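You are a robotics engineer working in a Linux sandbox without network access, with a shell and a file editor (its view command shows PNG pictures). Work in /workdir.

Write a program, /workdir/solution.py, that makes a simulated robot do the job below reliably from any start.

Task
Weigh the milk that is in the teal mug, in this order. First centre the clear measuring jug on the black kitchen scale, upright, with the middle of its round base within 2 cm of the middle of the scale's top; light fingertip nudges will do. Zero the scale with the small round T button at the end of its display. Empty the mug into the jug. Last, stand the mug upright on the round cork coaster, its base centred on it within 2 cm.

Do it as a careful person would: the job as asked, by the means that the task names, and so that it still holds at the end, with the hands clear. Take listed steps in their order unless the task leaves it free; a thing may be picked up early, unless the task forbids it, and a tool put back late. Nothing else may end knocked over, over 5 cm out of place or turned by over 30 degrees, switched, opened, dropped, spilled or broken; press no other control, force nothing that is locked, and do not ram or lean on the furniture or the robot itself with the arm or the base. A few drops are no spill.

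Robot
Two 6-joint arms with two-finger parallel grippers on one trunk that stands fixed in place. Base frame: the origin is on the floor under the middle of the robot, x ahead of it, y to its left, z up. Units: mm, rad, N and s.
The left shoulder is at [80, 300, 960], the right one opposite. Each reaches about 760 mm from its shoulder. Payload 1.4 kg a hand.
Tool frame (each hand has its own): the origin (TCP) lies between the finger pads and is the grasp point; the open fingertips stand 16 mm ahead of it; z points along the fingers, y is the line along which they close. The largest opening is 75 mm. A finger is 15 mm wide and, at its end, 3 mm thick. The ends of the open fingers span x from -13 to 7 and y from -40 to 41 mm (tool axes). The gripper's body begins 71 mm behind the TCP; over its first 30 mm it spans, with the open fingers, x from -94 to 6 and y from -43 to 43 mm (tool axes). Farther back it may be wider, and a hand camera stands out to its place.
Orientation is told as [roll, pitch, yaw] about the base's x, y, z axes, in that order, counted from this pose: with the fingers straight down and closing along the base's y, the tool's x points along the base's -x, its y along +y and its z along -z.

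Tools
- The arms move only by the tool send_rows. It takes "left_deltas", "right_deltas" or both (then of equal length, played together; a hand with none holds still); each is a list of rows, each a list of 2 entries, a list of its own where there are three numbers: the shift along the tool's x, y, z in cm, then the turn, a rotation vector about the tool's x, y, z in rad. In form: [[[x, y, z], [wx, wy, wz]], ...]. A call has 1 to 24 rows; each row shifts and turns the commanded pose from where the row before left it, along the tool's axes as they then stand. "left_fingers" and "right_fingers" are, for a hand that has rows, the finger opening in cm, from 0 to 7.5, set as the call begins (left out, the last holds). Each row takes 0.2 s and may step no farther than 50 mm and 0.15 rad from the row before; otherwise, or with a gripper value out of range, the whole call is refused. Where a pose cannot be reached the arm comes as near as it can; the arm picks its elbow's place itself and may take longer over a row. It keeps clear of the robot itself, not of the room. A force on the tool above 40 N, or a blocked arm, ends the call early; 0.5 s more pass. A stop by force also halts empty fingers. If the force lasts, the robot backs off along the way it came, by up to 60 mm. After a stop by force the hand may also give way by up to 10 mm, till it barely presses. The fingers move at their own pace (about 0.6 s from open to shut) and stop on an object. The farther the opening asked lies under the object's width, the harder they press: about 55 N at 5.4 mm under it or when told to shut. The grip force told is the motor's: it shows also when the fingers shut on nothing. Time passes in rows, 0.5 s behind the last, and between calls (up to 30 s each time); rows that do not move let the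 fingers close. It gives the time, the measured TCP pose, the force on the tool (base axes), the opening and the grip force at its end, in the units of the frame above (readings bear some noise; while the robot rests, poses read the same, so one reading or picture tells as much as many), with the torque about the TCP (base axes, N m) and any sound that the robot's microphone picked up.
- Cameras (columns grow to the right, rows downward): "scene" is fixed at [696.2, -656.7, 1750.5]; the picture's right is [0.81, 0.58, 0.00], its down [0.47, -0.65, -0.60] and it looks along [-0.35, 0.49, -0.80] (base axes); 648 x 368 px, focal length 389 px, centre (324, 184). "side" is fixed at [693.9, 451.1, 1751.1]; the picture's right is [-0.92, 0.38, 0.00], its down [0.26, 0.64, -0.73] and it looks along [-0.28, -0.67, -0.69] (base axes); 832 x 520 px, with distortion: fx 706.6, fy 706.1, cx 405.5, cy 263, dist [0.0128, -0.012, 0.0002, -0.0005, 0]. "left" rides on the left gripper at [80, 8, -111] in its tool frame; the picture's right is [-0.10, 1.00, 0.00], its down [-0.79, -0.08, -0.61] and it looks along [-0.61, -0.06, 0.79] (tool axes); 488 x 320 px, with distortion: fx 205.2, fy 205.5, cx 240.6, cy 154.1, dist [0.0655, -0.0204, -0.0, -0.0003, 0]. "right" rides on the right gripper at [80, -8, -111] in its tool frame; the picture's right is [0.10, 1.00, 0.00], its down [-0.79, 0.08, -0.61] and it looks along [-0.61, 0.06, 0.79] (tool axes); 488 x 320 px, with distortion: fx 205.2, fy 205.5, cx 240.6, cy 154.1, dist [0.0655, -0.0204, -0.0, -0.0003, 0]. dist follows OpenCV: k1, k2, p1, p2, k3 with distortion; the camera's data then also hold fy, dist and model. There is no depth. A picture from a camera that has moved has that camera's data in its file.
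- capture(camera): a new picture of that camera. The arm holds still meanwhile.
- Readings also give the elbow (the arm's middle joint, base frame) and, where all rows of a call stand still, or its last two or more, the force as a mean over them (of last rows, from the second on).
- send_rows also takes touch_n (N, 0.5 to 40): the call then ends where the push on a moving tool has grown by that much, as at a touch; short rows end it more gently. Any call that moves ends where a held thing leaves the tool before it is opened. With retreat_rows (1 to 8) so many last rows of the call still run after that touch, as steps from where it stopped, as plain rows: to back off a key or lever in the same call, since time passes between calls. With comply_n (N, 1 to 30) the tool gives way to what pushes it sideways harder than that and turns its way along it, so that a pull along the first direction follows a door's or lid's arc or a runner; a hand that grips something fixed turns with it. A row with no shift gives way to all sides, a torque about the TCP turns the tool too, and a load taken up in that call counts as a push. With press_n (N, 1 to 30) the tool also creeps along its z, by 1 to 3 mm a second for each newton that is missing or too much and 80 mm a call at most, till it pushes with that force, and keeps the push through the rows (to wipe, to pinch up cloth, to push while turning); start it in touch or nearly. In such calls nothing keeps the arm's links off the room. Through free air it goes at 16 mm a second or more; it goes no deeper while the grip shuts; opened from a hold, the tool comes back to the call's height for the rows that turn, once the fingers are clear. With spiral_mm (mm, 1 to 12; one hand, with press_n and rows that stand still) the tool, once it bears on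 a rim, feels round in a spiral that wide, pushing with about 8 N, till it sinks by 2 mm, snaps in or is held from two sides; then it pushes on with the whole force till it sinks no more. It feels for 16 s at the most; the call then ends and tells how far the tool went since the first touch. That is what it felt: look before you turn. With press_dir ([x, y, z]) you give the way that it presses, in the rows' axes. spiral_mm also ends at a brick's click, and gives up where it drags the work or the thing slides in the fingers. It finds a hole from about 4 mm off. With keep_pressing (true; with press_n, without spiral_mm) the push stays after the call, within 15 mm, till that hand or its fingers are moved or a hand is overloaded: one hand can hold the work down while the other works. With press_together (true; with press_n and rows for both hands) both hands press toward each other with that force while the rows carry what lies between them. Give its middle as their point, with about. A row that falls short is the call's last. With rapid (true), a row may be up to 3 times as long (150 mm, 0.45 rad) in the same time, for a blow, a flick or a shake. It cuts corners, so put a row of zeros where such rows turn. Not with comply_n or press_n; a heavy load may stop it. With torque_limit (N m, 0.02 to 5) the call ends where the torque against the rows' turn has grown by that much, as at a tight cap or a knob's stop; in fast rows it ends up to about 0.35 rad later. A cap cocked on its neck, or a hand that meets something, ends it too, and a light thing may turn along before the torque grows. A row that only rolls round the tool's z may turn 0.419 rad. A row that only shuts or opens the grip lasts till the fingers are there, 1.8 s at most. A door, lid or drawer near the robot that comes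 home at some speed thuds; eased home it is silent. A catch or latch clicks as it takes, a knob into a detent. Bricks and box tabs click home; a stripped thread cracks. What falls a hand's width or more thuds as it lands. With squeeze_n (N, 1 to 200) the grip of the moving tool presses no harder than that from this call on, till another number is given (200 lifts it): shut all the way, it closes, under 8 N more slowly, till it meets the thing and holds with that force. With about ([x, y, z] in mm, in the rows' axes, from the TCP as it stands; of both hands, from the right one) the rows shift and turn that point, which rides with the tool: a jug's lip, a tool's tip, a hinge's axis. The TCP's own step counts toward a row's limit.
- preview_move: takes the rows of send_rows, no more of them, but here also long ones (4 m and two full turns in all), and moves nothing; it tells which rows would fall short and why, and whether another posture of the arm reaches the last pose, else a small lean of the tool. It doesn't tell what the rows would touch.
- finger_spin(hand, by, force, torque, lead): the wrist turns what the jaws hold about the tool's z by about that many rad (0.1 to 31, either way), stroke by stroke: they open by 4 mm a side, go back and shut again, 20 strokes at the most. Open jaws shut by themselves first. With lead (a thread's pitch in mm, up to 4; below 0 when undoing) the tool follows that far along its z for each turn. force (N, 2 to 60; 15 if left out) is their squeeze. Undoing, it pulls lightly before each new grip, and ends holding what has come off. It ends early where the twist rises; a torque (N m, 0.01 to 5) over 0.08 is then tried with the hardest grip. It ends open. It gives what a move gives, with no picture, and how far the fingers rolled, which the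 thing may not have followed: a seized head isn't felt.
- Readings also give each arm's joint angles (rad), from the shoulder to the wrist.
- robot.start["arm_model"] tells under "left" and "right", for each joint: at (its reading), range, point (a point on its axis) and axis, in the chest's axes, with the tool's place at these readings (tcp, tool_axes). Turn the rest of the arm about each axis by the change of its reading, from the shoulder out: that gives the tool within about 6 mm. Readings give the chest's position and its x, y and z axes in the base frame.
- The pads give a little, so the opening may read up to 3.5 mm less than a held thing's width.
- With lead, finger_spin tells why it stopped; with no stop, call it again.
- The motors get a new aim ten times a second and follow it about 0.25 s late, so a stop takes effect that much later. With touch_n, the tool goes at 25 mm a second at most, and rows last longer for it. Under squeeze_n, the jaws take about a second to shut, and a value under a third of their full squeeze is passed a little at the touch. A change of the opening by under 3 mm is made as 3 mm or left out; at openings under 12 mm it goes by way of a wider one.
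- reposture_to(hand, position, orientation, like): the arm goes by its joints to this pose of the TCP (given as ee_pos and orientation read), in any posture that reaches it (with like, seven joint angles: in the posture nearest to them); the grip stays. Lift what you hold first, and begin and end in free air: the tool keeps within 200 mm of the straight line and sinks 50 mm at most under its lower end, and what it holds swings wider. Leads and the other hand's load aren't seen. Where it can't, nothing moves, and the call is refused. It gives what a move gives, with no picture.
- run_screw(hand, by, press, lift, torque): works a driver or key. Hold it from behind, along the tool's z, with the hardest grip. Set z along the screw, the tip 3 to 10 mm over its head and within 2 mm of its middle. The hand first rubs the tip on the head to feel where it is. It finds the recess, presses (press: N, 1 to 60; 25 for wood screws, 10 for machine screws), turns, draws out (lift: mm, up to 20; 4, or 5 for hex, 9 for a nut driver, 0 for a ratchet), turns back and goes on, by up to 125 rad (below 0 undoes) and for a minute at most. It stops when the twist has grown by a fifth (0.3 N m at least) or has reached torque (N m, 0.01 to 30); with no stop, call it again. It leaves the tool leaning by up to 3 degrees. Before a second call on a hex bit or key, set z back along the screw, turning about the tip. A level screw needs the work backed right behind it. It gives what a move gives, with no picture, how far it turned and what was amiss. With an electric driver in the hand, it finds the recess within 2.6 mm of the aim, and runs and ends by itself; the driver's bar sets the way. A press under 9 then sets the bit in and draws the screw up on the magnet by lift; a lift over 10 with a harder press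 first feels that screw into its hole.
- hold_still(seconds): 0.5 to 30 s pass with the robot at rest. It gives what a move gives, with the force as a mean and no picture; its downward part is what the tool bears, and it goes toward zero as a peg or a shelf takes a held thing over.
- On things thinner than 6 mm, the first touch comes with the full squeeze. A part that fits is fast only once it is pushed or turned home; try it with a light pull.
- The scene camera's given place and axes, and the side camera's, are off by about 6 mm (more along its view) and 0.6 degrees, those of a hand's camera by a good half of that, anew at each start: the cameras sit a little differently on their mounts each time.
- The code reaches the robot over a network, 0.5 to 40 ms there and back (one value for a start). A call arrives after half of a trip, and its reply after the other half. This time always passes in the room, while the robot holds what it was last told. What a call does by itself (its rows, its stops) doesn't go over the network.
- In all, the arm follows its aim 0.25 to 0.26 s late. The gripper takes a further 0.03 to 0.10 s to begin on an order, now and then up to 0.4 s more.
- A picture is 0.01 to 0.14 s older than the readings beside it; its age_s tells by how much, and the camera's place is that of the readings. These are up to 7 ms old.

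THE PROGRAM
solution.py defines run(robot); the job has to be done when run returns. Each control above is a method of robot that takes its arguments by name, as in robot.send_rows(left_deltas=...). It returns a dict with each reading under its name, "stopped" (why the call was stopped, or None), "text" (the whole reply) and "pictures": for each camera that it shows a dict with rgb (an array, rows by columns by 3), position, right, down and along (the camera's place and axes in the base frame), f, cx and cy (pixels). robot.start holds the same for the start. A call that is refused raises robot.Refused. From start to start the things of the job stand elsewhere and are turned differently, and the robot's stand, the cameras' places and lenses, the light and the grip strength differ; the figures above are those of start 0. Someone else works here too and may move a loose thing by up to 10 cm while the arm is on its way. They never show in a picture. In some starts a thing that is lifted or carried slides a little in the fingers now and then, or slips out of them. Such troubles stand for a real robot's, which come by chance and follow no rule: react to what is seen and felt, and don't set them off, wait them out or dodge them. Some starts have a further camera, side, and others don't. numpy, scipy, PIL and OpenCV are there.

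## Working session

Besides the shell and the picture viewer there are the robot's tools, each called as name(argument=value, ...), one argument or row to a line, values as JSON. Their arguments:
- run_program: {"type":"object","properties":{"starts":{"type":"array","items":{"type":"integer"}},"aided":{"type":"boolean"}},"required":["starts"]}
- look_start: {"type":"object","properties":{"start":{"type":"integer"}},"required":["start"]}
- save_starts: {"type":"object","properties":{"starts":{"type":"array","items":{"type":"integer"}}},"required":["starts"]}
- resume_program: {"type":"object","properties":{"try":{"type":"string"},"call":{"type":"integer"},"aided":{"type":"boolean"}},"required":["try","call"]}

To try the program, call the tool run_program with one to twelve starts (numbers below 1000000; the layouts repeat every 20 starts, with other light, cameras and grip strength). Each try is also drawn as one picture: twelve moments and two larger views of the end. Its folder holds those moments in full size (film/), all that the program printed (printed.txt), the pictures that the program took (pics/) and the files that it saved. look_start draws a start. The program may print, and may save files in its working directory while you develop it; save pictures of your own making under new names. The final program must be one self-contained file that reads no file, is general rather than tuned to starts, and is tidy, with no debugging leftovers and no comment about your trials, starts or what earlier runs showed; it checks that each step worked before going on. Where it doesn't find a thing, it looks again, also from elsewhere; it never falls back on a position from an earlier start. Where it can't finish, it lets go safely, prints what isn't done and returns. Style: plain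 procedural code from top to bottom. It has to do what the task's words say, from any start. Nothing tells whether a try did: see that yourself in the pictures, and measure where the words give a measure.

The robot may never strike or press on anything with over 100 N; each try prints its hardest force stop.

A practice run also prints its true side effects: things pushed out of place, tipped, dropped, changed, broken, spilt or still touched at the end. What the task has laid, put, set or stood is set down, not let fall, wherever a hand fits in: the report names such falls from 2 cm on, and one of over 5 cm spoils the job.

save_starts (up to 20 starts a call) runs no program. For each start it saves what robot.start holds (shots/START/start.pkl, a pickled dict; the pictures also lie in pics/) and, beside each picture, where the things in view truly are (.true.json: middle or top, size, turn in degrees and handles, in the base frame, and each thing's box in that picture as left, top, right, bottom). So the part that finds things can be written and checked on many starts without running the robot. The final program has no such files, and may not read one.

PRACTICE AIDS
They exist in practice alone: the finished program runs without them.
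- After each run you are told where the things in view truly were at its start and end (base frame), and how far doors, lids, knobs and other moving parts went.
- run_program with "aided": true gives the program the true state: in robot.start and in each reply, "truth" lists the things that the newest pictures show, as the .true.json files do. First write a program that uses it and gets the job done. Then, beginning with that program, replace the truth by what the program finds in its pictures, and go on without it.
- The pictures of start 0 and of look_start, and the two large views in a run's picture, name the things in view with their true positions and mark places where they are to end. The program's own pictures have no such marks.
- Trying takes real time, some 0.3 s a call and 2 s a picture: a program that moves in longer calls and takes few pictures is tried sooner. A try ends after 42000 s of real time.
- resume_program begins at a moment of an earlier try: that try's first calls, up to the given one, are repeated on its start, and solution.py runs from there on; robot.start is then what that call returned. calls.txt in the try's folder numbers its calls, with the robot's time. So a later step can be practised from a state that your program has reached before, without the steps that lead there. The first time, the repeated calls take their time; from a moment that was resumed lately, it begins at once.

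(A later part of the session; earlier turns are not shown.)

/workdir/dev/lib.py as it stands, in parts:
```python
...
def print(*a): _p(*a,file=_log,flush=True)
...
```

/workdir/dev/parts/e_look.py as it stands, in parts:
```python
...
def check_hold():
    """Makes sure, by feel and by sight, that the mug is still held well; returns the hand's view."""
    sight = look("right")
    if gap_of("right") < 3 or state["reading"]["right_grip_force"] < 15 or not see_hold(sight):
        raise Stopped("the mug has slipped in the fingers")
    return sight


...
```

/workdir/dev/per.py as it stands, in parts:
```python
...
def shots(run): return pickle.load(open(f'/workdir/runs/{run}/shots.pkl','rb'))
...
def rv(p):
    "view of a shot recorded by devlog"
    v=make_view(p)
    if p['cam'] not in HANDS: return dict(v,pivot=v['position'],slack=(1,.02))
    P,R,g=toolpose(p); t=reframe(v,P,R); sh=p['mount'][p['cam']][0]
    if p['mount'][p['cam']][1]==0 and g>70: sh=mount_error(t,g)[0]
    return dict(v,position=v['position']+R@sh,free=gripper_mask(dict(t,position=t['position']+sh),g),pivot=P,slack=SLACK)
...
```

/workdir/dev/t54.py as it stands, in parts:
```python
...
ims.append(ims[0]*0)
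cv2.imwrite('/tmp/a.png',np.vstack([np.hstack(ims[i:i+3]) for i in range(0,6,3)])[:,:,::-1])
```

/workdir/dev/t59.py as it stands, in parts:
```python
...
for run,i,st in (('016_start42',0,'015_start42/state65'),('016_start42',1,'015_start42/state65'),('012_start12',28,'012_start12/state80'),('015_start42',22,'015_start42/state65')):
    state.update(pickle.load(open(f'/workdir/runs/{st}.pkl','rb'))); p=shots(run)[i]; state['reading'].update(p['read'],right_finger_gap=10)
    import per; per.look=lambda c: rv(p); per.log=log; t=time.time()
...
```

```bash
cd /workdir/dev; ls ../runs | tail -20; grep -v "shot" ../runs/017_start42/log.txt | sed 's/array//g; s/  */ /g' | cut -c1-150 | sed -n '/take mug/,$p' | head -210
```

```text
014_start1
014_start12
014_start13
014_start26
014_start30
014_start4
014_start9
015_start42
015_start45
015_start47
015_start50
015_start51
015_start54
016_start42
017_start42
017_start50
017_start54
017_start56
017_start57
017_start58
## take mug call 38
 travel 0 0
 39 63.3 r [ 450.6 -280.6 1055.8] e [-1.1 0.9 5.1] [-0.3 -0.3 -0. ] F [1.9, 1.8, 3.1] g 75.1 0.1
 see mug [ 567.3 -266.4 0. 10.5 -1.6 -5.2] 0.75 -true [ 5.1 -2.3 21.2]
 handle 93 0.39 expected None
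 mug yaw 93.0 true (([ 573. , -267.5, 920. ]), 90.0, 0)
## turn mug call 40
 plan -40.0 -1 42 80.0
 travel 0 0
 41 65.6 r [ 484.2 -190.7 1075.4] e [-0.3 0.6 2.3] [ 0.6 -0.4 0.1] F [-7.0, -4.1, -6.0] g 75.1 0.0
 see mug [ 564.6 -254.7 -0. 8. -1.3 -5.4] 0.7 -true [ 5.2 9.6 17.7]
 handle 92 0.57 expected 93.0
 mug yaw 92.0 true (([ 573. , -267.5, 920. ]), 90.0, 0)
 43 67.4 r [ 545.4 -282.8 1071.2] e [-2.4 2.3 1.6] [-0.1 -0. -0. ] F [-10.2, -2.5, -5.5] g 35.9 0.2
 44 68.1 r [ 547.2 -285.5 1070.7] e [-3. 1.9 2.7] [-0.1 -0.1 -0.1] F [-3.8, -0.5, -1.6] g 35.9 0.1
 45 69.3 r [ 547.6 -284.8 1019.1] e [-0.2 0.3 -5.5] [-0.3 1. -0.1] F [6.0, 1.8, 1.1] g 35.9 0.0
 46 70.0 r [ 547.6 -283.6 1023.7] e [-0.4 1.8 -6.4] [-0.4 1.2 -0.1] F [7.4, 1.2, 1.6] g 35.9 0.1
 47 72.5 r [ 545.4 -286.6 1026.3] e [0. 0. 0.] [0. 0. 0.] F [-1.1, -1.3, 0.6] g 6.5 27.5
 48 78.0 r [ 593.7 -286.5 1025.7] e [-0.8 -3.9 -8.3] [-1.4 0.6 -0.8] F [-1.2, 0.1, -2.1] g 6.2 26.3
 turned (([ 574.3, -256.1, 919. ]), 171.0, 1)
 49 79.1 r [ 593.6 -283. 1027.5] e [0. 0. 0.] [0. 0. 0.] F [-3.0, 1.3, -1.8] g 36.2 0.2
 50 80.0 r [ 591.4 -282.9 1060.9] e [ -1.1 0.9 -12.5] [-0.3 1.6 -0.1] F [-5.9, 0.8, -5.2] g 36.2 0.1
 51 80.9 r [ 594.7 -283.1 1076. ] e [ 1.2 1.6 -10. ] [-0.2 1.2 -0. ] F [8.7, -1.4, 3.0] g 36.2 0.0
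 52 82.0 r [ 514.9 -342.8 1070.3] e [ 3.2 -0.2 -3.1] [ 0. 0.5 -0.2] F [5.7, -2.1, 3.3] g 36.2 0.1
## take mug call 52
 travel 0 0
 53 83.6 r [ 458.3 -269.1 1066.2] e [ 3.9 -1.1 -2.2] [-0.1 -0. 0.3] F [4.3, -0.4, 1.9] g 75.1 0.1
 see mug [ 573.3 -253.1 0. 18. -3.1 -0.6] 0.67 -true [ 0.4 -3. 18.6]
 handle 0 0.0 expected 172.0
 handle side 0.98 0.79 171 0.53
 mug yaw 171.0 true (([ 574.3, -257.1, 920. ]), 171.0, 0)
 travel 0 0
 56 85.1 r [ 448.6 -241. 1018.2] e [ 0.2 -0.9 -0.8] [-0.2 0.9 0. ] F [5.9, 1.1, 2.4] g 75.1 0.0
 see mug [ 566.6 -251.3 0. 20.2 -1.6 -0.4] 0.73 -true [-7.2 3.6 21.2]
 handle 0 0.0 expected 171.0
 handle side 0.95 0.79 171 0.53
 mug yaw 171.0 true (([ 574.3, -257.1, 920. ]), 171.0, 0)
 59 86.7 r [ 465.2 -236. 1004.9] e [-0. -0.8 4.8] [ 0.6 -0.5 -0. ] F [0.2, -1.1, 1.9] g 50.0 0.0
 60 87.5 r [ 464.6 -235.4 999.3] e [-0.6 -1. 4. ] [ 0.6 -0.3 -0. ] F [0.3, -0.3, 2.7] g 50.0 0.0
 61 88.8 r [ 505.1 -242.8 994.3] e [-4.4 0.1 -1.8] [-0.2 0.5 -0.2] F [-6.2, -1.4, -2.4] g 50.0 0.1
 62 89.5 r [ 510.6 -242.5 996.9] e [-3.4 0.5 -1. ] [-0.1 0.4 0.1] F [0.8, 1.3, 0.7] g 50.0 0.1
 at handle (([ 574.3, -257.1, 920. ]), 171.0, 0)
 63 90.9 r [ 511.5 -243.8 997.8] e [0. 0. 0.] [0. 0. 0.] F [-3.6, -0.7, -0.4] g 10.0 52.8
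 64 92.0 r [ 508.4 -244.8 1001.9] e [ -6.6 -1. -50.8] [ 0.3 4.9 -0.1] F [4.4, 2.2, -2.8] g 10.0 52.9
 hold [-1. -0.5 0. -4.5 1.6 1.3] 0.55 0.42 tcp [58.8 0.5 59.8] pitch 31.24 (([ 571.3, -256.1, 919. ]), 171.0, 2)
 66 93.0 r [ 503.7 -244.5 1005.1] e [-11.3 -0.7 -47.6] [-0.5 6.9 0.4] F [1.9, 0.5, -5.1] g 10.0 53.4
 hold [-0.3 0.3 0. -0.5 0.3 0.8] 0.6 0.47 tcp [58.8 0.5 59.8] pitch 31.24 (([ 565.3, -257.1, 918. ]), 171.0, 5)
 68 93.8 r [ 500.2 -245. 1007.7] e [-14.8 -1.2 -45. ] [-1.2 8.5 0.4] F [-0.5, -1.2, -8.8] g 10.0 53.0
 hold [-0.1 -0.3 0. -0.8 0.3 0.9] 0.55 0.53 tcp [58.8 0.5 59.8] pitch 31.24 (([ 560.3, -258.1, 917. ]), 171.0, 6)
 miss [ 9.3 2.1 28.4] [ 9.1 -16.6 -1.7] sag [ 0. 0. 6. 0. -12. 0.]
 70 94.8 r [ 503.9 -243.9 1022.5] e [-18.3 -1.6 -59.8] [-2.4 11.1 1.1] F [-2.8, -1.6, -8.2] g 10.0 53.5
 hold [-1. -0.3 0. 2. -0.2 -1.9] 0.48 0.41 tcp [58.8 0.5 59.8] pitch 31.24 (([ 565.3, -256.1, 936. ]), 171.0, 4)
 72 95.6 r [ 507. -243.5 1031.2] e [-15.2 -1.2 -51.1] [-1.9 9.7 1. ] F [-4.5, -0.4, -8.8] g 10.3 52.8
 hold [ -1. 2.8 0. -0.8 -2.9 -14.4] 0.47 0.5 tcp [61.1 -2.5 61.3] pitch 16.85 (([ 557.3, -253.1, 922. ]), 171.0, 21)
 miss [2.5 0.6 4.9] [ 3.2 -3.8 -1.8] sag [ 0.2 0.3 20.4 9.1 -28.6 -1.7]
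 lifted (([ 557.3, -253.1, 922. ]), 171.0, 21)
## pour call 73
 see scale [501.1 -64. -1.7 10. -0.5 -2.3] 0.94 -true [ 7.1 -15.3 18.3]
 see jug [ 0.8 -3.2 18. ] 0.57 0.35 true (([ 1.6, -2.8]), 100.0, 0) digits 1
 pour 1.25 [21.5 60. 90. ]
 travel 0 40
 75 99.2 r [ 510.2 -243.5 1059.2] e [ 34.7 -43.5 -177.7] [-13.1 18.8 -67.4] F [-1.1, 0.8, -7.4] g 10.0 52.6
 hold [ 0.4 -0. 0. -4.9 -0. 4.6] 0.53 0.53 tcp [60.3 -2.5 66.1] pitch 21.43 (([ 561.3, -253.1, 951. ]), 171.0, 20)
 77 100.2 r [ 507.4 -239.3 1080.5] e [ 31.9 -39.3 -156.4] [-12.8 18.7 -62.8] F [3.5, 0.5, -6.3] g 10.0 52.4
 hold [ 1.6 -0.5 -0. 1.2 -0. -0.6] 0.63 0.46 tcp [60.3 -2.5 66.1] pitch 21.43 (([ 558.5, -243.4, 972. ]), 176.0, 20)
 79 101.2 r [ 501.3 -234.3 1100.1] e [ 25.8 -34.3 -136.8] [-11.3 17.6 -54.2] F [1.2, 1.0, -5.8] g 10.0 53.1
 hold [ 3.1 -1.3 0. 3.7 -0.9 -3.4] 0.62 0.52 tcp [57.8 -1.3 62.4] pitch 18.05 (([ 552.4, -229.3, 991. ]), -175.0, 19)
 81 102.2 r [ 498.7 -228.9 1122.7] e [ 23.2 -28.9 -114.2] [ -9.3 16.6 -45.5] F [-0.8, -0.3, -7.8] g 10.0 53.2
 hold [-0.7 -0.9 -0. 1.9 3.1 -4.5] 0.67 0.6 tcp [59.1 -0. 60.9] pitch 13.56 (([ 548.8, -215. , 1015. ]), -165.0, 18)
 83 103.2 r [ 494.4 -224. 1146.6] e [ 18.9 -24. -90.3] [ -7.4 14.6 -36.7] F [-3.0, 1.1, -9.0] g 10.0 53.3
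 hold [ 0.6 -1.1 0. 1.3 0.1 -1.6] 0.65 0.65 tcp [59.1 -0. 60.9] pitch 13.56 (([ 541.8, -201.1, 1042. ]), -156.0, 17)
 85 104.2 r [ 488.8 -218. 1176.3] e [ 13.3 -18. -60.6] [ -5.3 12.3 -28.2] F [-6.2, 2.1, -10.5] g 10.0 53.2
 hold [ 2.4 -0.6 0. -0.6 -0.6 1.1] 0.7 0.65 tcp [59.1 -0. 60.9] pitch 13.56 (([ 533.5, -187.7, 1078. ]), -148.0, 15)
 87 105.2 r [ 485.5 -213.7 1202. ] e [ 10. -13.7 -34.9] [ -3.1 9.9 -19.6] F [-4.3, 3.1, -8.5] g 10.0 53.2
 hold [ 2.3 -1.8 0. -1.8 0.4 3.1] 0.5 0.67 tcp [56.5 1.8 62.6] pitch 16.7 (([ 526.9, -176.5, 1111. ]), -140.0, 13)
 89 106.3 r [ 482.2 -210. 1229.1] e [ 6.7 -10. -7.8] [ -1.7 7.9 -11.1] F [-1.0, 2.1, -4.4] g 10.0 53.1
 hold [ 1. 0.3 0. 2. 0.4 -2.2] 0.52 0.63 tcp [56.5 1.8 62.6] pitch 16.7 (([ 518.8, -166.3, 1145. ]), -131.0, 12)
 91 107.3 r [ 479. -203.6 1256.3] e [ 3.5 -3.6 19.4] [-0.2 5.2 -2.1] F [-4.8, 3.8, -9.2] g 10.0 52.8
 hold [ 2.9 1.5 0. -16.2 -0.3 11.8] 0.55 0.56 tcp [52.1 0.3 77.5] pitch 28.46 (([ 509.6, -155.6, 1179. ]), -123.0, 11)
 93 108.3 r [ 479.8 -203.9 1255.5] e [0. 0. 0.] [0. 0. 0.] F [-4.8, 1.5, -8.4] g 10.0 52.7
 hold [ 1.2 0.2 0. 8.4 -0.5 0.7] 0.6 0.65 tcp [50.6 -0.1 69. ] pitch 29.18 (([ 510.6, -155.6, 1178. ]), -123.0, 11)
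 travel 0 0
 95 110.9 r [ 514.2 -255.9 1061.6] e [-13.8 -4.4 -34.8] [-1. 7.8 0.1] F [-1.1, 0.4, 0.7] g 10.0 52.9
 miss [ 1.7 0.9 -11.6] [-7.4 1.3 2. ] sag [ 0.2 0.3 20.4 9.1 -28.6 -1.7]
 96 111.7 r [ 514.4 -252.2 1048.3] e [-15.4 -2.2 -36.4] [-0.5 8.1 -0.1] F [0.3, -1.2, -1.6] g 10.0 52.9
 miss [ 1.5 -2.8 1.7] [-1.9 -1.2 0.4] sag [ 2.5 3.2 10. 1.7 -27.3 0.2]
 97 112.6 r [ 512.9 -252.8 1027.5] e [-17. -2.8 -35.2] [-0.7 7.9 0.2] F [0.1, 0.0, -4.5] g 10.0 53.6
 miss [ 3.1 -2. 0.5] [-1. -0.5 -0.7] sag [ 2.5 3.2 10. 1.7 -27.3 0.2]
 over (([ 564.4, -250.3, 921. ]), -175.0, 19) (([ 478., -478., 920.]), -180.0, 0)
 98 115.3 r [ 518.8 -253.2 1017.2] e [2.7 2.2 9.2] [ 0.5 -2. 0.2] F [-4.9, 0.7, -0.9] g 10.0 53.0
 on (([ 572.4, -249.3, 917. ]), -175.0, 16)
 99 116.5 r [ 514.8 -254.8 1010.3] e [0. 0. 0.] [0. 0. 0.] F [-3.1, 0.3, 0.0] g 50.0 0.0
 100 118.2 r [ 436.6 -260.4 1046.1] e [ 0.3 -0.3 -6.9] [-0. 0.8 0.3] F [2.4, 0.0, -3.1] g 50.0 0.1
 left (([ 565. , -251.6, 920. ]), -167.0, 0)
 see scale [501.1 -63.8 -1.8 10.2 -0.6 -2.2] 0.94 -true [ 6.9 -15.3 18.4]
 see jug [ 1.5 -4. 18. ] 0.54 0.34 true (([ 1.6, -2.8]), 100.0, 0) digits 1
## take mug call 101
 travel 0 0
 102 121.5 r [ 442.4 -264.2 1071.1] e [-0.9 0.6 -0.8] [ 0. -0.4 0. ] F [-6.0, 1.3, -5.0] g 75.1 0.1
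 see mug [ 563.6 -251.3 0. 11.2 -1.8 -4. ] 0.75 -true [ 8. -3.9 19.6]
 handle 0 0.0 expected 184.42
 handle side 0.98 0.89 191 0.29
 mug yaw 191.0 true (([ 565. , -251.6, 920. ]), -167.0, 0)
 travel 0 0
 105 122.9 r [ 448.2 -279.1 1018.8] e [ 0.7 0.8 -1.3] [ 0.1 0.6 -0.2] F [2.9, 1.5, 2.4] g 75.1 0.0
 see mug [ 559.1 -255.9 0. 16.5 -0.6 -2.1] 0.68 -true [-2.9 -5.1 20.5]
 handle 0 0.0 expected 191.0
 handle side 0.97 0.9 191 0.32
 mug yaw 191.0 true (([ 565. , -251.6, 920. ]), -167.0, 0)
 108 124.6 r [ 458.9 -275.4 1002.5] e [-0.2 -0.1 4.6] [ 0.3 -0.2 -0.1] F [0.7, -2.2, 1.6] g 50.0 0.0
 109 125.3 r [ 459. -275.3 997.6] e [-0.2 -0. 4.3] [ 0.2 -0.3 -0.1] F [-0.6, -1.5, 0.6] g 50.0 0.1
 110 126.5 r [ 498.4 -268. 993. ] e [-4.9 -0.8 -0.9] [0. 0.4 0.2] F [-5.7, -0.6, -0.8] g 50.0 0.1
 111 127.2 r [ 504.6 -267. 995.2] e [-3.6 -0.7 0.4] [-0.1 0.1 0.1] F [-3.9, -1.0, 0.0] g 50.0 0.0
 at handle (([ 565. , -251.6, 920. ]), -167.0, 0)
 112 128.5 r [ 504.3 -266.1 994.8] e [0. 0. 0.] [0. 0. 0.] F [-2.8, 0.6, -0.7] g 10.0 52.7
 113 129.5 r [ 501.9 -266.9 997.9] e [ -6.6 -0.7 -52.8] [-0.9 5.1 0.2] F [2.0, 0.2, -4.0] g 10.0 53.2
 hold [-1.8 1.9 -0. -2.1 -1.8 0.4] 0.53 0.4 tcp [57.9 0. 55.5] pitch 30.0 (([ 563.1, -256.3, 919. ]), -169.0, 2)
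 115 130.5 r [ 495.2 -267.2 1002.1] e [-13.3 -1. -48.6] [-0.9 7.5 -0. ] F [0.9, -0.4, -8.2] g 10.0 53.1
 hold [-1.4 1.5 -0. -3.4 -1.5 1.4] 0.62 0.45 tcp [59.2 -1.5 58.7] pitch 31.44 (([ 554.2, -256.6, 918. ]), -170.0, 4)
 117 131.3 r [ 491.5 -267.5 1004.7] e [-17. -1.3 -46. ] [-0.9 8.6 0.1] F [2.0, -0.7, -6.0] g 10.0 53.7
 hold [-0.2 0. -0. 0.2 0. -0.4] 0.6 0.45 tcp [59.2 -1.5 58.7] pitch 31.44 (([ 550.2, -256.6, 919. ]), -170.0, 5)
 miss [11.8 0.3 29.2] [ -2.5 -18.1 -0.1] sag [ 0. 0. 6. 0. -12. 0.]
 119 132.3 r [ 496.2 -266.6 1020.3] e [-21.7 -0.5 -60.8] [-0.6 11.8 -0. ] F [7.0, 0.6, -3.3] g 10.0 53.2
 hold [-2.1 -0.5 -0. 2. 2. -1.9] 0.68 0.5 tcp [59.2 -1.5 58.7] pitch 31.44 (([ 556.2, -255.6, 937. ]), -170.0, 4)
 121 133.1 r [ 500.6 -267.7 1027.6] e [-17.3 -1.6 -53.5] [-0.6 10.5 -0.2] F [1.2, 0.5, -5.3] g 10.0 52.8
 hold [-0.3 -0.2 -0. -0.2 0.3 -1.6] 0.6 0.52 tcp [59.2 -1.5 58.7] pitch 31.44 (([ 559.1, -255.3, 942. ]), -169.0, 5)
 miss [2.7 0.5 6.3] [-2.1 -6.3 0.9] sag [ 2.5 -0. 19.6 -2.5 -30.1 -0.1]
 lifted (([ 559.1, -255.3, 942. ]), -169.0, 5)
## pour call 122
 see scale [500.7 -64.2 -1.9 10.6 -0.5 -2.2] 0.95 -true [ 6.5 -15.5 18.6]
 see jug [ 1.5 -3.2 18. ] 0.58 0.35 true (([ 1.6, -2.8]), 100.0, 0) digits 1
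 pour 1.25 [ 9.8 60. 90. ]
 travel 60 0
 124 138.0 r [ 437.4 -260.6 1068.4] e [ -47.5 -66.6 -164.4] [ -1.3 6.8 -40. ] F [-0.4, 0.9, -5.2] g 9.7 53.0
 hold [ 0.9 -0.2 -0. -0.4 1. -1.5] 0.67 0.52 tcp [59.2 -1.5 58.7] pitch 31.44 (([ 493.4, -239.7, 985. ]), -161.0, 5)
 126 139.0 r [ 434.8 -253.2 1091.7] e [ -50.1 -59.2 -141.1] [ -0.9 6.6 -34.1] F [-4.9, 2.6, -9.9] g 9.7 53.7
 hold [ 0. -1.5 0. 0.6 2.5 -3.1] 0.62 0.53 tcp [59.4 0.1 58.3] pitch 28.31 (([ 488.7, -225.8, 1010. ]), -155.0, 6)
 128 140.0 r [ 432.8 -244.3 1117.5] e [ -52.1 -50.3 -115.3] [ -1. 6.1 -27.7] F [-3.2, 3.2, -7.9] g 9.7 53.0
 hold [ 0.2 0.1 0. -0.5 -0.1 0.7] 0.62 0.53 tcp [59.4 0.1 58.3] pitch 28.31 (([ 482.5, -210.7, 1038. ]), -148.0, 6)
 130 141.0 r [ 430.8 -237.2 1140.4] e [-54.1 -43.2 -92.4] [ -0.7 6. -21.4] F [-3.1, 2.5, -7.9] g 9.7 52.6
 hold [ 0.7 1. -0. 0.3 -1.3 -0.1] 0.4 0.57 tcp [59.4 0.1 58.3] pitch 28.31 (([ 477.4, -199. , 1064. ]), -142.0, 6)
 132 142.0 r [ 428.3 -229.8 1165.1] e [-56.6 -35.8 -67.7] [ -0.8 5.5 -15.4] F [-4.3, 3.4, -9.5] g 9.7 52.8
 hold [ 1.3 0.9 -0. -0.8 -2.2 1.4] 0.67 0.61 tcp [59.4 0.1 58.3] pitch 28.31 (([ 470. , -186.5, 1091. ]), -136.0, 6)
 134 143.0 r [ 428.2 -221.9 1189.4] e [-56.7 -27.9 -43.4] [-1.4 5.2 -8.7] F [-5.1, 3.1, -11.1] g 9.7 52.3
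 hold [ 1.5 -0. 0. -0.5 -0.6 1.1] 0.67 0.55 tcp [59.4 0.1 58.3] pitch 28.31 (([ 465.5, -175.1, 1117. ]), -130.0, 6)
 136 144.1 r [ 426.2 -214.8 1212.7] e [-58.7 -20.8 -20.1] [-1.8 4.8 -2.6] F [-4.3, 2.4, -10.4] g 9.7 53.2
 hold [ 1.5 -0.1 -0. -1.4 -1.2 2.1] 0.7 0.59 tcp [59.4 0.1 58.3] pitch 28.31 (([ 458.9, -165.8, 1142. ]), -124.0, 6)
 138 145.9 r [ 486.5 -199.6 1212. ] e [ 1.6 -5.6 -20.8] [-1.4 4.4 -1.8] F [1.8, -1.4, -2.5] g 9.7 52.7
 miss [-12.2 -5.5 -25.6] [-7.7 18.1 7.2] sag [ 2.5 -0. 19.6 -2.5 -30.1 -0.1]
 139 147.0 r [ 475.1 -206.6 1180.6] e [ 1.7 -7.8 -26.1] [-1.6 5.8 -1.9] F [9.0, -2.9, 4.8] g 9.7 52.9
 miss [-0.8 1.5 5.8] [-4.3 -3.1 -0.5] sag [ -3. 0.6 9.8 -10.2 -12.1 7.1]
 hold [ 1.7 -0.3 0. -0.9 0.5 1.7] 0.68 0.61 tcp [59.4 0.1 58.3] pitch 28.31 (([ 504. , -158.3, 1101. ]), -121.0, 7)
 see scale [500.6 -63.8 -1.7 10.3 -0.6 -2.3] 0.93 -true [ 6.6 -15.3 18.7]
 fixed [496. -59.2 -0.1 -1.8 0. -0. ] 0.86
 fixed [504.2 -62.5 -0.3 0.1 0. 0. ] 0.36
 error [12.2 14. 20.6]
 error [-0.2 2.3 3.1]
 true lip [-31. -82.6 118.1] tilt 7 true-believed [ -0.6 -2.2 -11.1] jug true-believed [-10.4 -9.8 -19.7]
 144 152.1 r [ 532.2 -156.7 1164.7] e [ -3.2 -4.8 -43.5] [-1.6 8.8 -1.5] F [2.8, 0.2, -2.9] g 9.7 53.4
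 miss [ 4.8 -0.9 22.7] [ -8. -13.4 -1.9] sag [ -3. 0.6 9.8 -10.2 -12.1 7.1]
 145 153.0 r [ 538.7 -157.7 1179.3] e [ 0.3 -4.6 -52.5] [-1.9 9.7 -1.4] F [2.7, -0.1, -2.9] g 9.7 52.8
 hold [-3.2 -1.2 0. -2.7 0.9 2.4] 0.55 0.55 tcp [59.4 0.1 58.3] pitch 28.31 (([ 573.8, -111.1, 1088. ]), -120.0, 24)
 miss [-1.7 0.1 8.1] [-1.2 -3.1 -0.6] sag [ -6.2 -0.8 20.6 -18.2 -25.4 5.2]
 147 153.9 r [ 537.1 -156.2 1187.5] e [ 0.8 -3.1 -52.6] [-2. 9.6 -1. ] F [8.7, -0.3, 1.0] g 9.7 52.9
 hold [-3.1 -0.3 0. 0.5 0. -1.4] 0.53 0.54 tcp [59.4 0.1 58.3] pitch 28.31 (([ 573.8, -111.1, 1097. ]), -120.0, 24)
 miss [-0.1 -1.4 -0.1] [ 0.4 0.1 -1. ] sag [ -9.5 -0.9 25.9 -19.5 -28.5 4.6]
 hold [-3.9 0.4 0. 0.7 0.5 -1.4] 0.53 0.56 tcp [59.4 0.1 58.3] pitch 28.31 (([ 573.8, -111.1, 1098. ]), -120.0, 24)
 see scale [500.8 -63.9 -1.8 10.2 -0.6 -2.3] 0.93 -true [ 6.7 -15.3 18.6]
 see jug [ 0.8 -3.2 18. ] 0.55 0.31 true (([ 1.6, -2.8]), 100.0, 0) digits 1
 see scale [500.8 -63.8 -1.7 10. -0.6 -2.3] 0.92 -true [ 6.8 -15.3 18.5]
 fixed [496. -59.2 -0.2 -1.8 0. -0. ] 0.85
 fixed [505.1 -70.7 -0.4 -0.3 -0. -0. ] 0.54
 error [-3.6 9.9 3.8]
 error [15.9 10.1 11.9]
 error [ 7.7 21.5 -6.5]
 error [10.7 5.7 6.6]
 true lip [ 21. -30.8 97.5] tilt 24 true-believed [ 1.5 -4.8 -19.1] jug true-believed [ -9.8 -10. -19.7]
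 154 160.8 r [ 516.5 -137.9 1169.9] e [ -1.1 -3. -53.2] [-2.2 10.4 -0.6] F [5.3, 1.3, -1.3] g 9.7 53.0
 miss [ 4. -0.4 -0.1] [ 2.2 -4.3 -2.8] sag [ -9.5 -0.9 25.9 -19.5 -28.5 4.6]
 true lip [ 0.6 -12.3 60.4] tilt 40 true-believed [ 3.5 -5.1 -23.2] jug true-believed [ -9.8 -10. -19.7]
 155 166.2 r [ 481.5 -101. 1165.3] e [ 6.6 2. -34.9] [-2.5 7.1 0.2] F [-2.1, -2.3, -2.5] g 9.7 53.1
 true lip [6.9 9.6 5.1] tilt 107 true-believed [ 16.4 -1.2 -24.1] jug true-believed [ -9.8 -10. -19.7]
 158 174.3 r [ 463.6 -211.1 1195. ] e [ -1.1 -4.2 -15.4] [-1.7 3.2 -1.6] F [-0.8, -0.6, -3.8] g 9.7 53.0
 miss [ 0.8 -0.5 -15.6] [4.9 6.2 2.7] sag [ -5.7 -0.5 15.5 -11.7 -17.1 2.8]
 159 175.1 r [ 463.9 -211.9 1182.4] e [ -1.9 -4.6 -12.2] [-1.5 3.1 -1.4] F [2.3, 0.4, -0.3] g 9.7 52.7
 miss [ 0.5 0.3 -3. ] [-0. 1.1 -0.4] sag [ 0.5 -0.8 5.5 -6.8 -10.9 5.4]
 see scale [500.4 -63.5 -1.7 9.7 -0.7 -2.5] 0.89 -true [ 6.8 -15.3 18.8]
## stand call 160
 hold [-0.6 0.8 -0. -0. -0.9 -7.9] 0.68 0.71 tcp [60.5 -0.8 58.6] pitch 20.39 (([ 489.8, -165.1, 1098. ]), -120.0, 11)
 travel 0 0
 162 180.9 r [ 426.3 -351.8 1066.5] e [ -8.7 1.9 -10.9] [0.6 3.1 0.5] F [-1.1, -0.9, -2.7] g 9.7 52.6
 miss [ 1.3 3.6 -1.8] [ 9. 0.3 -7.5] sag [ 0.5 -0.8 5.5 -6.8 -10.9 5.4]
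 see coaster [ 478.6 -479.1 -0. 5.3 -3.2 -4.1] 0.36 -true [10.3 -8.6 16.7]
 travel 0 0
 164 184.8 r [ 396.7 -442.7 1034.3] e [-11. 5.7 -26.2] [2.2 5.6 0.2] F [5.3, -1.6, -0.2] g 9.7 52.8
 miss [ 4.7 -3.3 11.6] [ 7.6 -10. -6.5] sag [ 0.5 -0.8 5.5 -6.8 -10.9 5.4]
 165 185.7 r [ 399.6 -446.3 1042.6] e [-11.8 5.5 -30. ] [2.5 6.3 0.4] F [2.0, 0.7, -4.5] g 9.7 53.1
 hold [ 4.6 -0.6 -0. 2.7 -0.4 -3. ] 0.53 0.57 tcp [60.5 -0.8 58.6] pitch 20.39 (([ 449.9, -460.6, 940. ]), 157.0, 19)
 miss [1.8 0.3 3.3] [ 0.3 -2.6 -0.4] sag [ 0.4 -0.9 8.9 0.9 -20.9 -1.1]
 hold [ 4.4 -0.8 -0. 2.8 -0.1 -3. ] 0.45 0.57 tcp [56.3 0.1 55.9] pitch 17.37 (([ 449.9, -460.6, 940. ]), 157.0, 19)
 coaster again [-3. -6. -1.] 0.39
 168 187.0 r [ 425.9 -463.6 1025.2] e [ -9.1 6. -26.3] [2.6 5.4 0.2] F [0.8, 0.4, -0.1] g 9.7 53.1
 miss [ 4.1 -2. -2.7] [-1.3 -0. 0.3] sag [ 0.4 -0.9 8.9 0.9 -20.9 -1.1]
 169 187.8 r [ 428.8 -465.6 1019.5] e [-10.3 5.9 -29.3] [3.1 5.5 0.2] F [-0.6, 0.1, -1.1] g 9.7 52.9
 miss [ 1.2 -0. 3. ] [-1.4 -1.3 -0. ] sag [ 4.5 -2.9 6.1 -0.5 -20.9 -0.7]
 over (([ 486.8, -483.9, 936. ]), 156.0, 4) (([ 478., -478., 920.]), -180.0, 0)
 170 190.1 r [ 433.3 -466.8 1004.1] e [ 1.9 -0.1 1.5] [-0.5 -1.1 0.4] F [0.2, -0.2, -2.6] g 9.7 53.3
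 on (([ 492.8, -485.9, 926. ]), 156.0, 1)
 171 191.2 r [ 430.7 -466.5 999.5] e [0. 0. 0.] [0. 0. 0.] F [0.3, 0.0, -2.6] g 49.7 0.1
 172 193.0 r [ 358.2 -433.9 1042.4] e [-0.6 -0.6 -5.2] [0.1 0.4 0.3] F [-0.3, 0.1, -2.6] g 49.7 0.0
```

```bash
cd /workdir/dev; grep -v "shot" ../runs/017_start42/log.txt | sed 's/array//g; s/  */ /g' | cut -c1-170 | sed -n '/^ 172 /,$p' | head -60; for r in 015_start42 015_start54 015_start51 012_start12; do echo == $r; grep -n -B4 -A3 '!!.*\(slip\|left\|leav\|thud\|fell\)' ../runs/$r/log.txt | grep -v shot | sed 's/array//g; s/  */ /g' | cut -c1-200 | head -14; done
```

```text
 172 193.0 r [ 358.2 -433.9 1042.4] e [-0.6 -0.6 -5.2] [0.1 0.4 0.3] F [-0.3, 0.1, -2.6] g 49.7 0.0
 left (([ 491.8, -484.9, 927. ]), 156.0, 0)
 travel 0 0
 173 194.3 r [ 367.4 -438.4 1066.1] e [-1.5 1.5 -1.3] [-0.2 -0.2 0.2] F [-3.6, 2.3, -4.9] g 74.8 0.0
 see mug [ 486.9 -489.6 0. 18.6 -3.9 -2.4] 0.82 -true [ 0.2 -13. 20.5]
 coaster under [-15. 7.5 -1. ] 0.56 [-13.8 6.9 -7. ]
## take mug call 174
 see mug [ 487.2 -489.8 0. 18.6 -3.8 -2.5] 0.83 -true [ 0.7 -13.1 20.6]
 handle 0 0.0 expected 155.59
 handle side 0.78 0.85 155 0.54
 mug yaw 155.0 true (([ 491.8, -484.9, 927. ]), 156.0, 0)
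 travel 0 0
 177 196.1 r [ 377.1 -442.7 1027.6] e [ 0.5 1.3 -0.4] [0.3 0.6 0.6] F [1.8, -1.7, 2.6] g 74.8 0.0
 see mug [ 482.8 -490.1 0. 20.3 -2.9 -4.2] 0.77 -true [-3. -9.3 23.8]
 handle 0 0.0 expected 155.0
 handle side 0.82 0.84 155 0.58
 mug yaw 155.0 true (([ 491.8, -484.9, 927. ]), 156.0, 0)
 180 197.4 r [ 391.7 -447.7 1007.1] e [-0.1 0.1 2.2] [ 0.2 -0.2 0.4] F [2.1, -0.6, 2.8] g 49.7 0.0
 181 198.7 r [ 428.8 -464.9 997.1] e [-3.7 2.3 -3.8] [0.6 0.6 0.2] F [-3.1, 2.8, -0.8] g 49.7 0.1
 182 199.5 r [ 431.8 -466.8 1000.2] e [-4.3 2.6 -4.6] [ 0.5 0.7 -0. ] F [-4.6, 2.9, -2.3] g 49.7 0.0
 at handle (([ 491.8, -484.9, 927. ]), 156.0, 0)
 183 200.8 r [ 432.8 -467.7 1000.8] e [0. 0. 0.] [0. 0. 0.] F [-1.4, 1.4, 0.0] g 9.5 52.9
 184 201.7 r [ 430.3 -466.3 1004. ] e [ -6.5 2.9 -54. ] [ 2. 5. -0.1] F [0.1, 0.9, -6.4] g 9.5 52.9
 hold [-0.3 0.1 0. -5.1 -0.8 -0.8] 0.5 0.51 tcp [58.1 -0.2 60.6] pitch 29.21 (([ 488.7, -486.2, 926. ]), 155.0, 2)
 186 202.7 r [ 424.9 -463.6 1011.5] e [-11.9 5.6 -46.5] [3. 6.9 0.2] F [4.4, -1.8, -3.2] g 9.5 53.3
 hold [-0.1 0.2 0. 5.8 -0.1 -0.9] 0.38 0.48 tcp [58.3 -0.3 54.9] pitch 28.34 (([ 482.8, -481.9, 930. ]), 156.0, 4)
 188 203.6 r [ 426. -463.7 1021.7] e [-10.8 5.5 -36.3] [2.8 6.4 0.2] F [-0.4, 0.5, -7.0] g 9.5 52.9
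 hold [ 1.6 -1.3 0. -1.7 1.5 0.6] 0.57 0.47 tcp [58.3 -0.3 54.9] pitch 28.34 (([ 483.8, -481.9, 940. ]), 156.0, 4)
 miss [ 6.5 -3.5 19.2] [ 0.7 -12.5 -0.7] sag [ 0. 0. 6. 0. -12. 0.]
 190 204.6 r [ 430.7 -465.2 1039.4] e [-11.3 6.9 -38.4] [3.2 7. 0.4] F [2.7, -2.0, -4.0] g 9.5 52.6
 hold [-0. -0.5 0. -1.7 1.2 0.2] 0.5 0.4 tcp [58.3 -0.3 54.9] pitch 28.34 (([ 488.8, -484.9, 962. ]), 156.0, 2)
 miss [ 1.8 -2. 1.5] [-0.3 -2.5 -0.6] sag [ 1.5 -0.8 14.1 0.7 -24.5 -0.7]
 lifted (([ 488.8, -484.9, 962. ]), 156.0, 2)
## stand call 191
 hold [-0.3 -0.2 0. -2.8 0. 1.3] 0.53 0.47 tcp [58.3 -0.3 54.9] pitch 28.34 (([ 488.8, -484.9, 962. ]), 156.0, 2)
 travel 0 0
 !! stopped in row 5 (right hand): the held thing left the tool; the commanded pose is now the measured one []
 193 206.8 r [ 445.7 -420. 1092.6] e [ -8.7 -62.6 -19.9] [ -5.8 -12.6 -0.4] F [0.5, 0.0, 1.0] g 0.0 40.5
 194 207.7 r [ 445.7 -420. 1092.5] e [0. 0. 0.] [0. 0. 0.] F [-0.3, 0.9, 1.0] g 0.0 40.8
 195 208.9 r [ 445.6 -420.3 1092.5] e [0. 0. 0.] [0. 0. 0.] F [-0.8, 0.0, -0.2] g 40.0 0.0
 196 210.0 r [ 444.2 -420.3 1131.6] e [-0.4 -0.5 -6.6] [0.5 0.8 0.1] F [1.1, -1.2, -1.7] g 40.0 0.0
 197 211.2 r [ 354.3 -380.5 1140.8] e [ 0.9 -1.7 2.6] [-0.2 -0.4 0.2] F [2.4, -2.5, 4.0] g 40.0 0.0
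## take mug call 197
 travel 0 0
 198 212.3 r [ 377.8 -402.5 1050.3] e [-2.6 2. -0.4] [-0.1 -0.5 0. ] F [-2.8, 2.3, -3.5] g 75.1 0.0
 see mug [ 448. -313.6 -0. 21.2 -5.9 0.2] 0.25 -true [-6.4 -5.9 46.4]
 see mug [ 420.4 -334.1 -0. 0.1 -0. -0. ] 0.18 -true [-33.6 -14.6 34.1]
 see mug [ 403.5 -271.9 -0. 0.1 0. 0. ] 0.25 -true [-50.6 47.6 34.1]
 travel 0 0
 202 215.4 r [ 281.1 -300.8 1077.2] e [ 1. -0.8 -2.8] [-0.2 -0. -0.1] F [-1.0, -2.4, -1.7] g 75.1 0.0
 see mug [ 421.1 -332.8 -0. -0. -0. -0. ] 0.15 -true [-32.9 -13.4 34. ]
 see mug [ 407. -266.1 0. -0. 0. 0. ] 0.2 -true [-47.1 53.4 34. ]
 see mug [ 447.2 -320.6 0. 16.7 -1.2 -2.7] 0.47 -true [-0.4 -3.9 59.2]
 travel 0 0
 206 218.7 r [ 328.8 -315.8 1075.6] e [-0.8 0.2 -0.3] [-0.2 0.5 0.1] F [1.9, 0.4, 3.9] g 75.1 0.0
 see mug [ 428.4 -332.6 0. 17.8 2.9 -5.1] 0.33 -true [-13.7 -6.3 60.6]
 travel 0 0
 208 220.6 r [ 258.5 -207.7 1079.3] e [-1. -0.7 -0.7] [-0.1 -0.3 -0.4] F [0.7, -2.1, -2.1] g 75.1 0.1
 see mug [ 420.3 -334.6 -0. 0.1 -0. 0. ] 0.18 -true [-33.7 -15.1 34.1]
 see mug [ 402.3 -262.4 0. 0. -0. 0. ] 0.28 -true [-51.8 57.1 34. ]
== 015_start42
128- see jug [-1.8 -3.2 18. ] 0.59 0.33 true (([-0.9, -2.4]), 106.0, 0) digits 1
129-## pour call 65
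130- pour 1.25 [14.3 50. 90. ]
131- travel 0 40
132: !! stopped in row 4 (right hand): the held thing left the tool; the commanded pose is now the measured one []
133- 66 87.4 r [ 508.1 -236.1 1137. ] e [ 62. -24.7 -93.5] [ -2.8 -0.2 -52.6] F [0.9, -0.6, 0.0] g 0.0 40.5
134- 67 88.8 r [ 508. -235.8 1137. ] e [0. 0. 0.] [0. 0. 0.] F [-0.6, -1.0, -0.4] g 40.0 0.1
135- 68 89.9 r [ 506.1 -236.3 1187.2] e [-1.9 -0.5 2.2] [ 0.1 -0.3 0.1] F [-5.5, -1.9, -6.5] g 40.0 0.1
== 015_start54
144- at handle (([ 609. , -317.4, 920. ]), 167.0, 0)
145- 75 93.7 r [ 550.2 -301.2 989.8] e [0. 0. 0.] [0. 0. 0.] F [-3.2, 0.1, -0.2] g 9.6 58.9
146- 76 95.2 r [ 542. -301.8 999.3] e [-14.3 1.4 -46.6] [-0.1 8. 0.2] F [1.8, -0.3, -6.8] g 9.6 58.9
147- miss [ 9.5 -0.3 29.7] [ 6.6 -15.2 -0.8] sag [ 0. 0. 6. 0. -12. 0.]
148: !! stopped in row 3 (right hand): the held thing left the tool; the commanded pose is now the measured one []
149- 77 96.5 r [ 560.8 -301.4 1062.6] e [ -3. 2.4 -13.9] [-0.1 2. 0.3] F [-0.6, 0.1, -1.8] g 0.0 44.8
150- 78 97.7 r [ 560.1 -300.7 1061.1] e [0. 0. 0.] [0. 0. 0.] F [0.3, 0.2, 0.2] g 40.0 0.0
151- 79 98.8 r [ 561.6 -301.1 1100.7] e [ 1.5 -0.4 -8.4] [-0. 0.4 -0.1] F [-0.6, 0.0, -2.9] g 40.0 0.2
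--
224- miss [15.4 0.8 72.3] [-32.5 -38.8 1.7] sag [ 7. 3.5 -23.4 21.3 20. 3.2]
225- !! None [('heard', 'click')]
226- 112 132.5 r [ 552.8 -118. 1135.6] e [ -2.8 -3.8 -59.7] [-2.5 10.7 -1.8] F [1.5, 1.4, -7.3] g 9.8 59.5
227- miss [-2.1 -1.4 27. ] [-10.9 -12.5 1.4] sag [ 2.3 0.2 14.8 -11.2 -18.8 4.9]
228: !! None [('heard', 'thud')]
== 015_start51
== 012_start12
159- see jug [ 0. 0.8 18. ] 0.52 0.36 true (([-1.1, 2.5]), 105.0, 0) digits 1
160-## pour call 80
161- pour [11.8 15.3 60. 90. ]
162- travel 0 0
163: !! stopped in row 9 (right hand): the held thing left the tool; the commanded pose is now the measured one []
164- 81 95.9 r [ 478.7 -264.6 1166.3] e [ 7.9 -50.4 -58.9] [ 0.1 1.3 -28.9] F [-1.0, 0.4, -0.3] g 0.0 44.5
165- 82 97.0 r [ 478.7 -264.4 1166.2] e [0. 0. 0.] [0. 0. 0.] F [-0.9, 0.4, 0.3] g 40.0 0.1
166- 83 98.2 r [ 477.9 -264. 1214. ] e [-0.8 0.4 -0.2] [-0. -0.3 0.1] F [-4.1, 0.9, -5.2] g 40.0 0.2
```

```bash
cd /workdir/dev; cat > t60.py <<'E'
from per import *
for run in ('017_start42','017_start54','017_start50','017_start56','017_start57','017_start58','015_start51'):
    last=None; out=[]
    for i,p in enumerate(shots(run)):
        if p['cam']!='right': continue
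        if not(3<p['read']['right_finger_gap']<15 and p['read']['right_grip_force']>40): last=None; out.append('|'); continue
        v=rv(p); m=v['teal']*v['free']>0.5
        m=cv2.morphologyEx(m.astype(np.uint8),cv2.MORPH_CLOSE,np.ones((5,5)))
        if last is not None:
            d=cv2.erode((m!=last).astype(np.uint8),np.ones((3,3)))
            out.append('%d:%.2f'%(i,d.sum()/max(m.sum(),last.sum())))
        else: out.append('%d:[%d]'%(i,m.sum()))
        last=m
    print(run,' '.join(out).replace('| ','').replace(' |',''))
E
OMP_NUM_THREADS=1 python t60.py
```

```text
017_start42 25:[4119] 26:0.06 27:0.01 28:0.03 29:0.38 31:0.02 32:0.03 33:0.09 34:0.17 35:0.16 36:0.07 37:0.06 38:0.05 39:0.01 40:0.00 46:[4328] 47:0.05 48:0.01 49:0.07 50:0.06 52:0.06 53:0.02 54:0.04 55:0.08 56:0.05 57:0.03 58:0.01 59:0.02 63:0.05 64:0.01 65:0.00 72:0.15 73:0.04 74:0.04 75:0.00 81:[4677] 82:0.06 83:0.06 84:0.08 85:0.00
017_start54 30:[3431] 31:0.08 32:0.05 33:0.04 34:0.02 36:0.08 37:0.09 38:0.15 39:0.26 40:0.21 41:0.10 42:0.09 43:0.05 44:0.01 45:0.02 49:0.02 50:0.01 51:0.00 58:0.03 59:0.03 60:0.04 61:0.00
017_start50 26:[4791] 27:0.04 28:0.07 29:0.01 30:0.02 32:0.05 33:0.03 34:0.01 35:0.01 36:0.05 37:0.12 38:0.15 39:0.10 40:0.08 41:0.00 45:0.11 52:0.12 53:0.10 54:0.05
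017_start56 25:[4436] 26:0.07 27:0.04 28:0.03 29:0.00 31:0.05 32:0.01 33:0.02 34:0.03 35:0.06 36:0.07 37:0.04 38:0.02 39:0.03 43:0.05 44:0.01 45:0.00 46:0.01 47:0.00 54:0.11 55:0.06 56:0.04 57:0.00 63:[4601] 64:0.05 65:0.03 66:0.01 67:0.00 68:0.11 69:0.00 70:0.00 71:0.04 72:0.00 73:0.03 74:0.00 75:0.00 76:0.03 77:0.00
017_start57 25:[3558] 26:0.08 27:0.02 28:0.04 29:0.04 31:0.06 32:0.05 33:0.03 34:0.07 35:0.07 36:0.08 37:0.04 38:0.02 39:0.01 43:0.05 44:0.01 45:0.01 46:0.00 53:0.08 54:0.04 55:0.03 56:0.00
017_start58 34:[5359] 35:0.06 36:0.02 37:0.04 38:0.02 40:0.03 41:0.06 42:0.14 43:0.26 44:0.41 45:0.29 46:0.14 47:0.11 48:0.08 49:0.04 53:0.03 54:0.02 61:0.03 62:0.03 63:0.04 64:0.00
015_start51 22:[4466] 24:0.13 31:0.17 32:0.12 33:0.12 39:[4055] 40:0.00 41:0.18 42:0.16
```

```bash
cd /workdir/dev; cat > t61.py <<'E'
from per import *
ims=[]
for run,idx in (('017_start58',(34,38,42,44,46,49)),('017_start42',(28,29,34,39,65,72))):
    S=shots(run); a=[];b=[]
    for i in idx:
        v=rv(S[i]); a.append(S[i]['rgb'][40:260,130:370]); b.append(np.repeat((255*v['teal']*(.3+.7*v['free']))[40:260,130:370,None],3,2).astype(np.uint8))
    ims+= [np.hstack(a),np.hstack(b)]
cv2.imwrite('/tmp/a.png',np.vstack(ims)[...,::-1])
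E
OMP_NUM_THREADS=1 python t61.py
```

```text
(no output)
```

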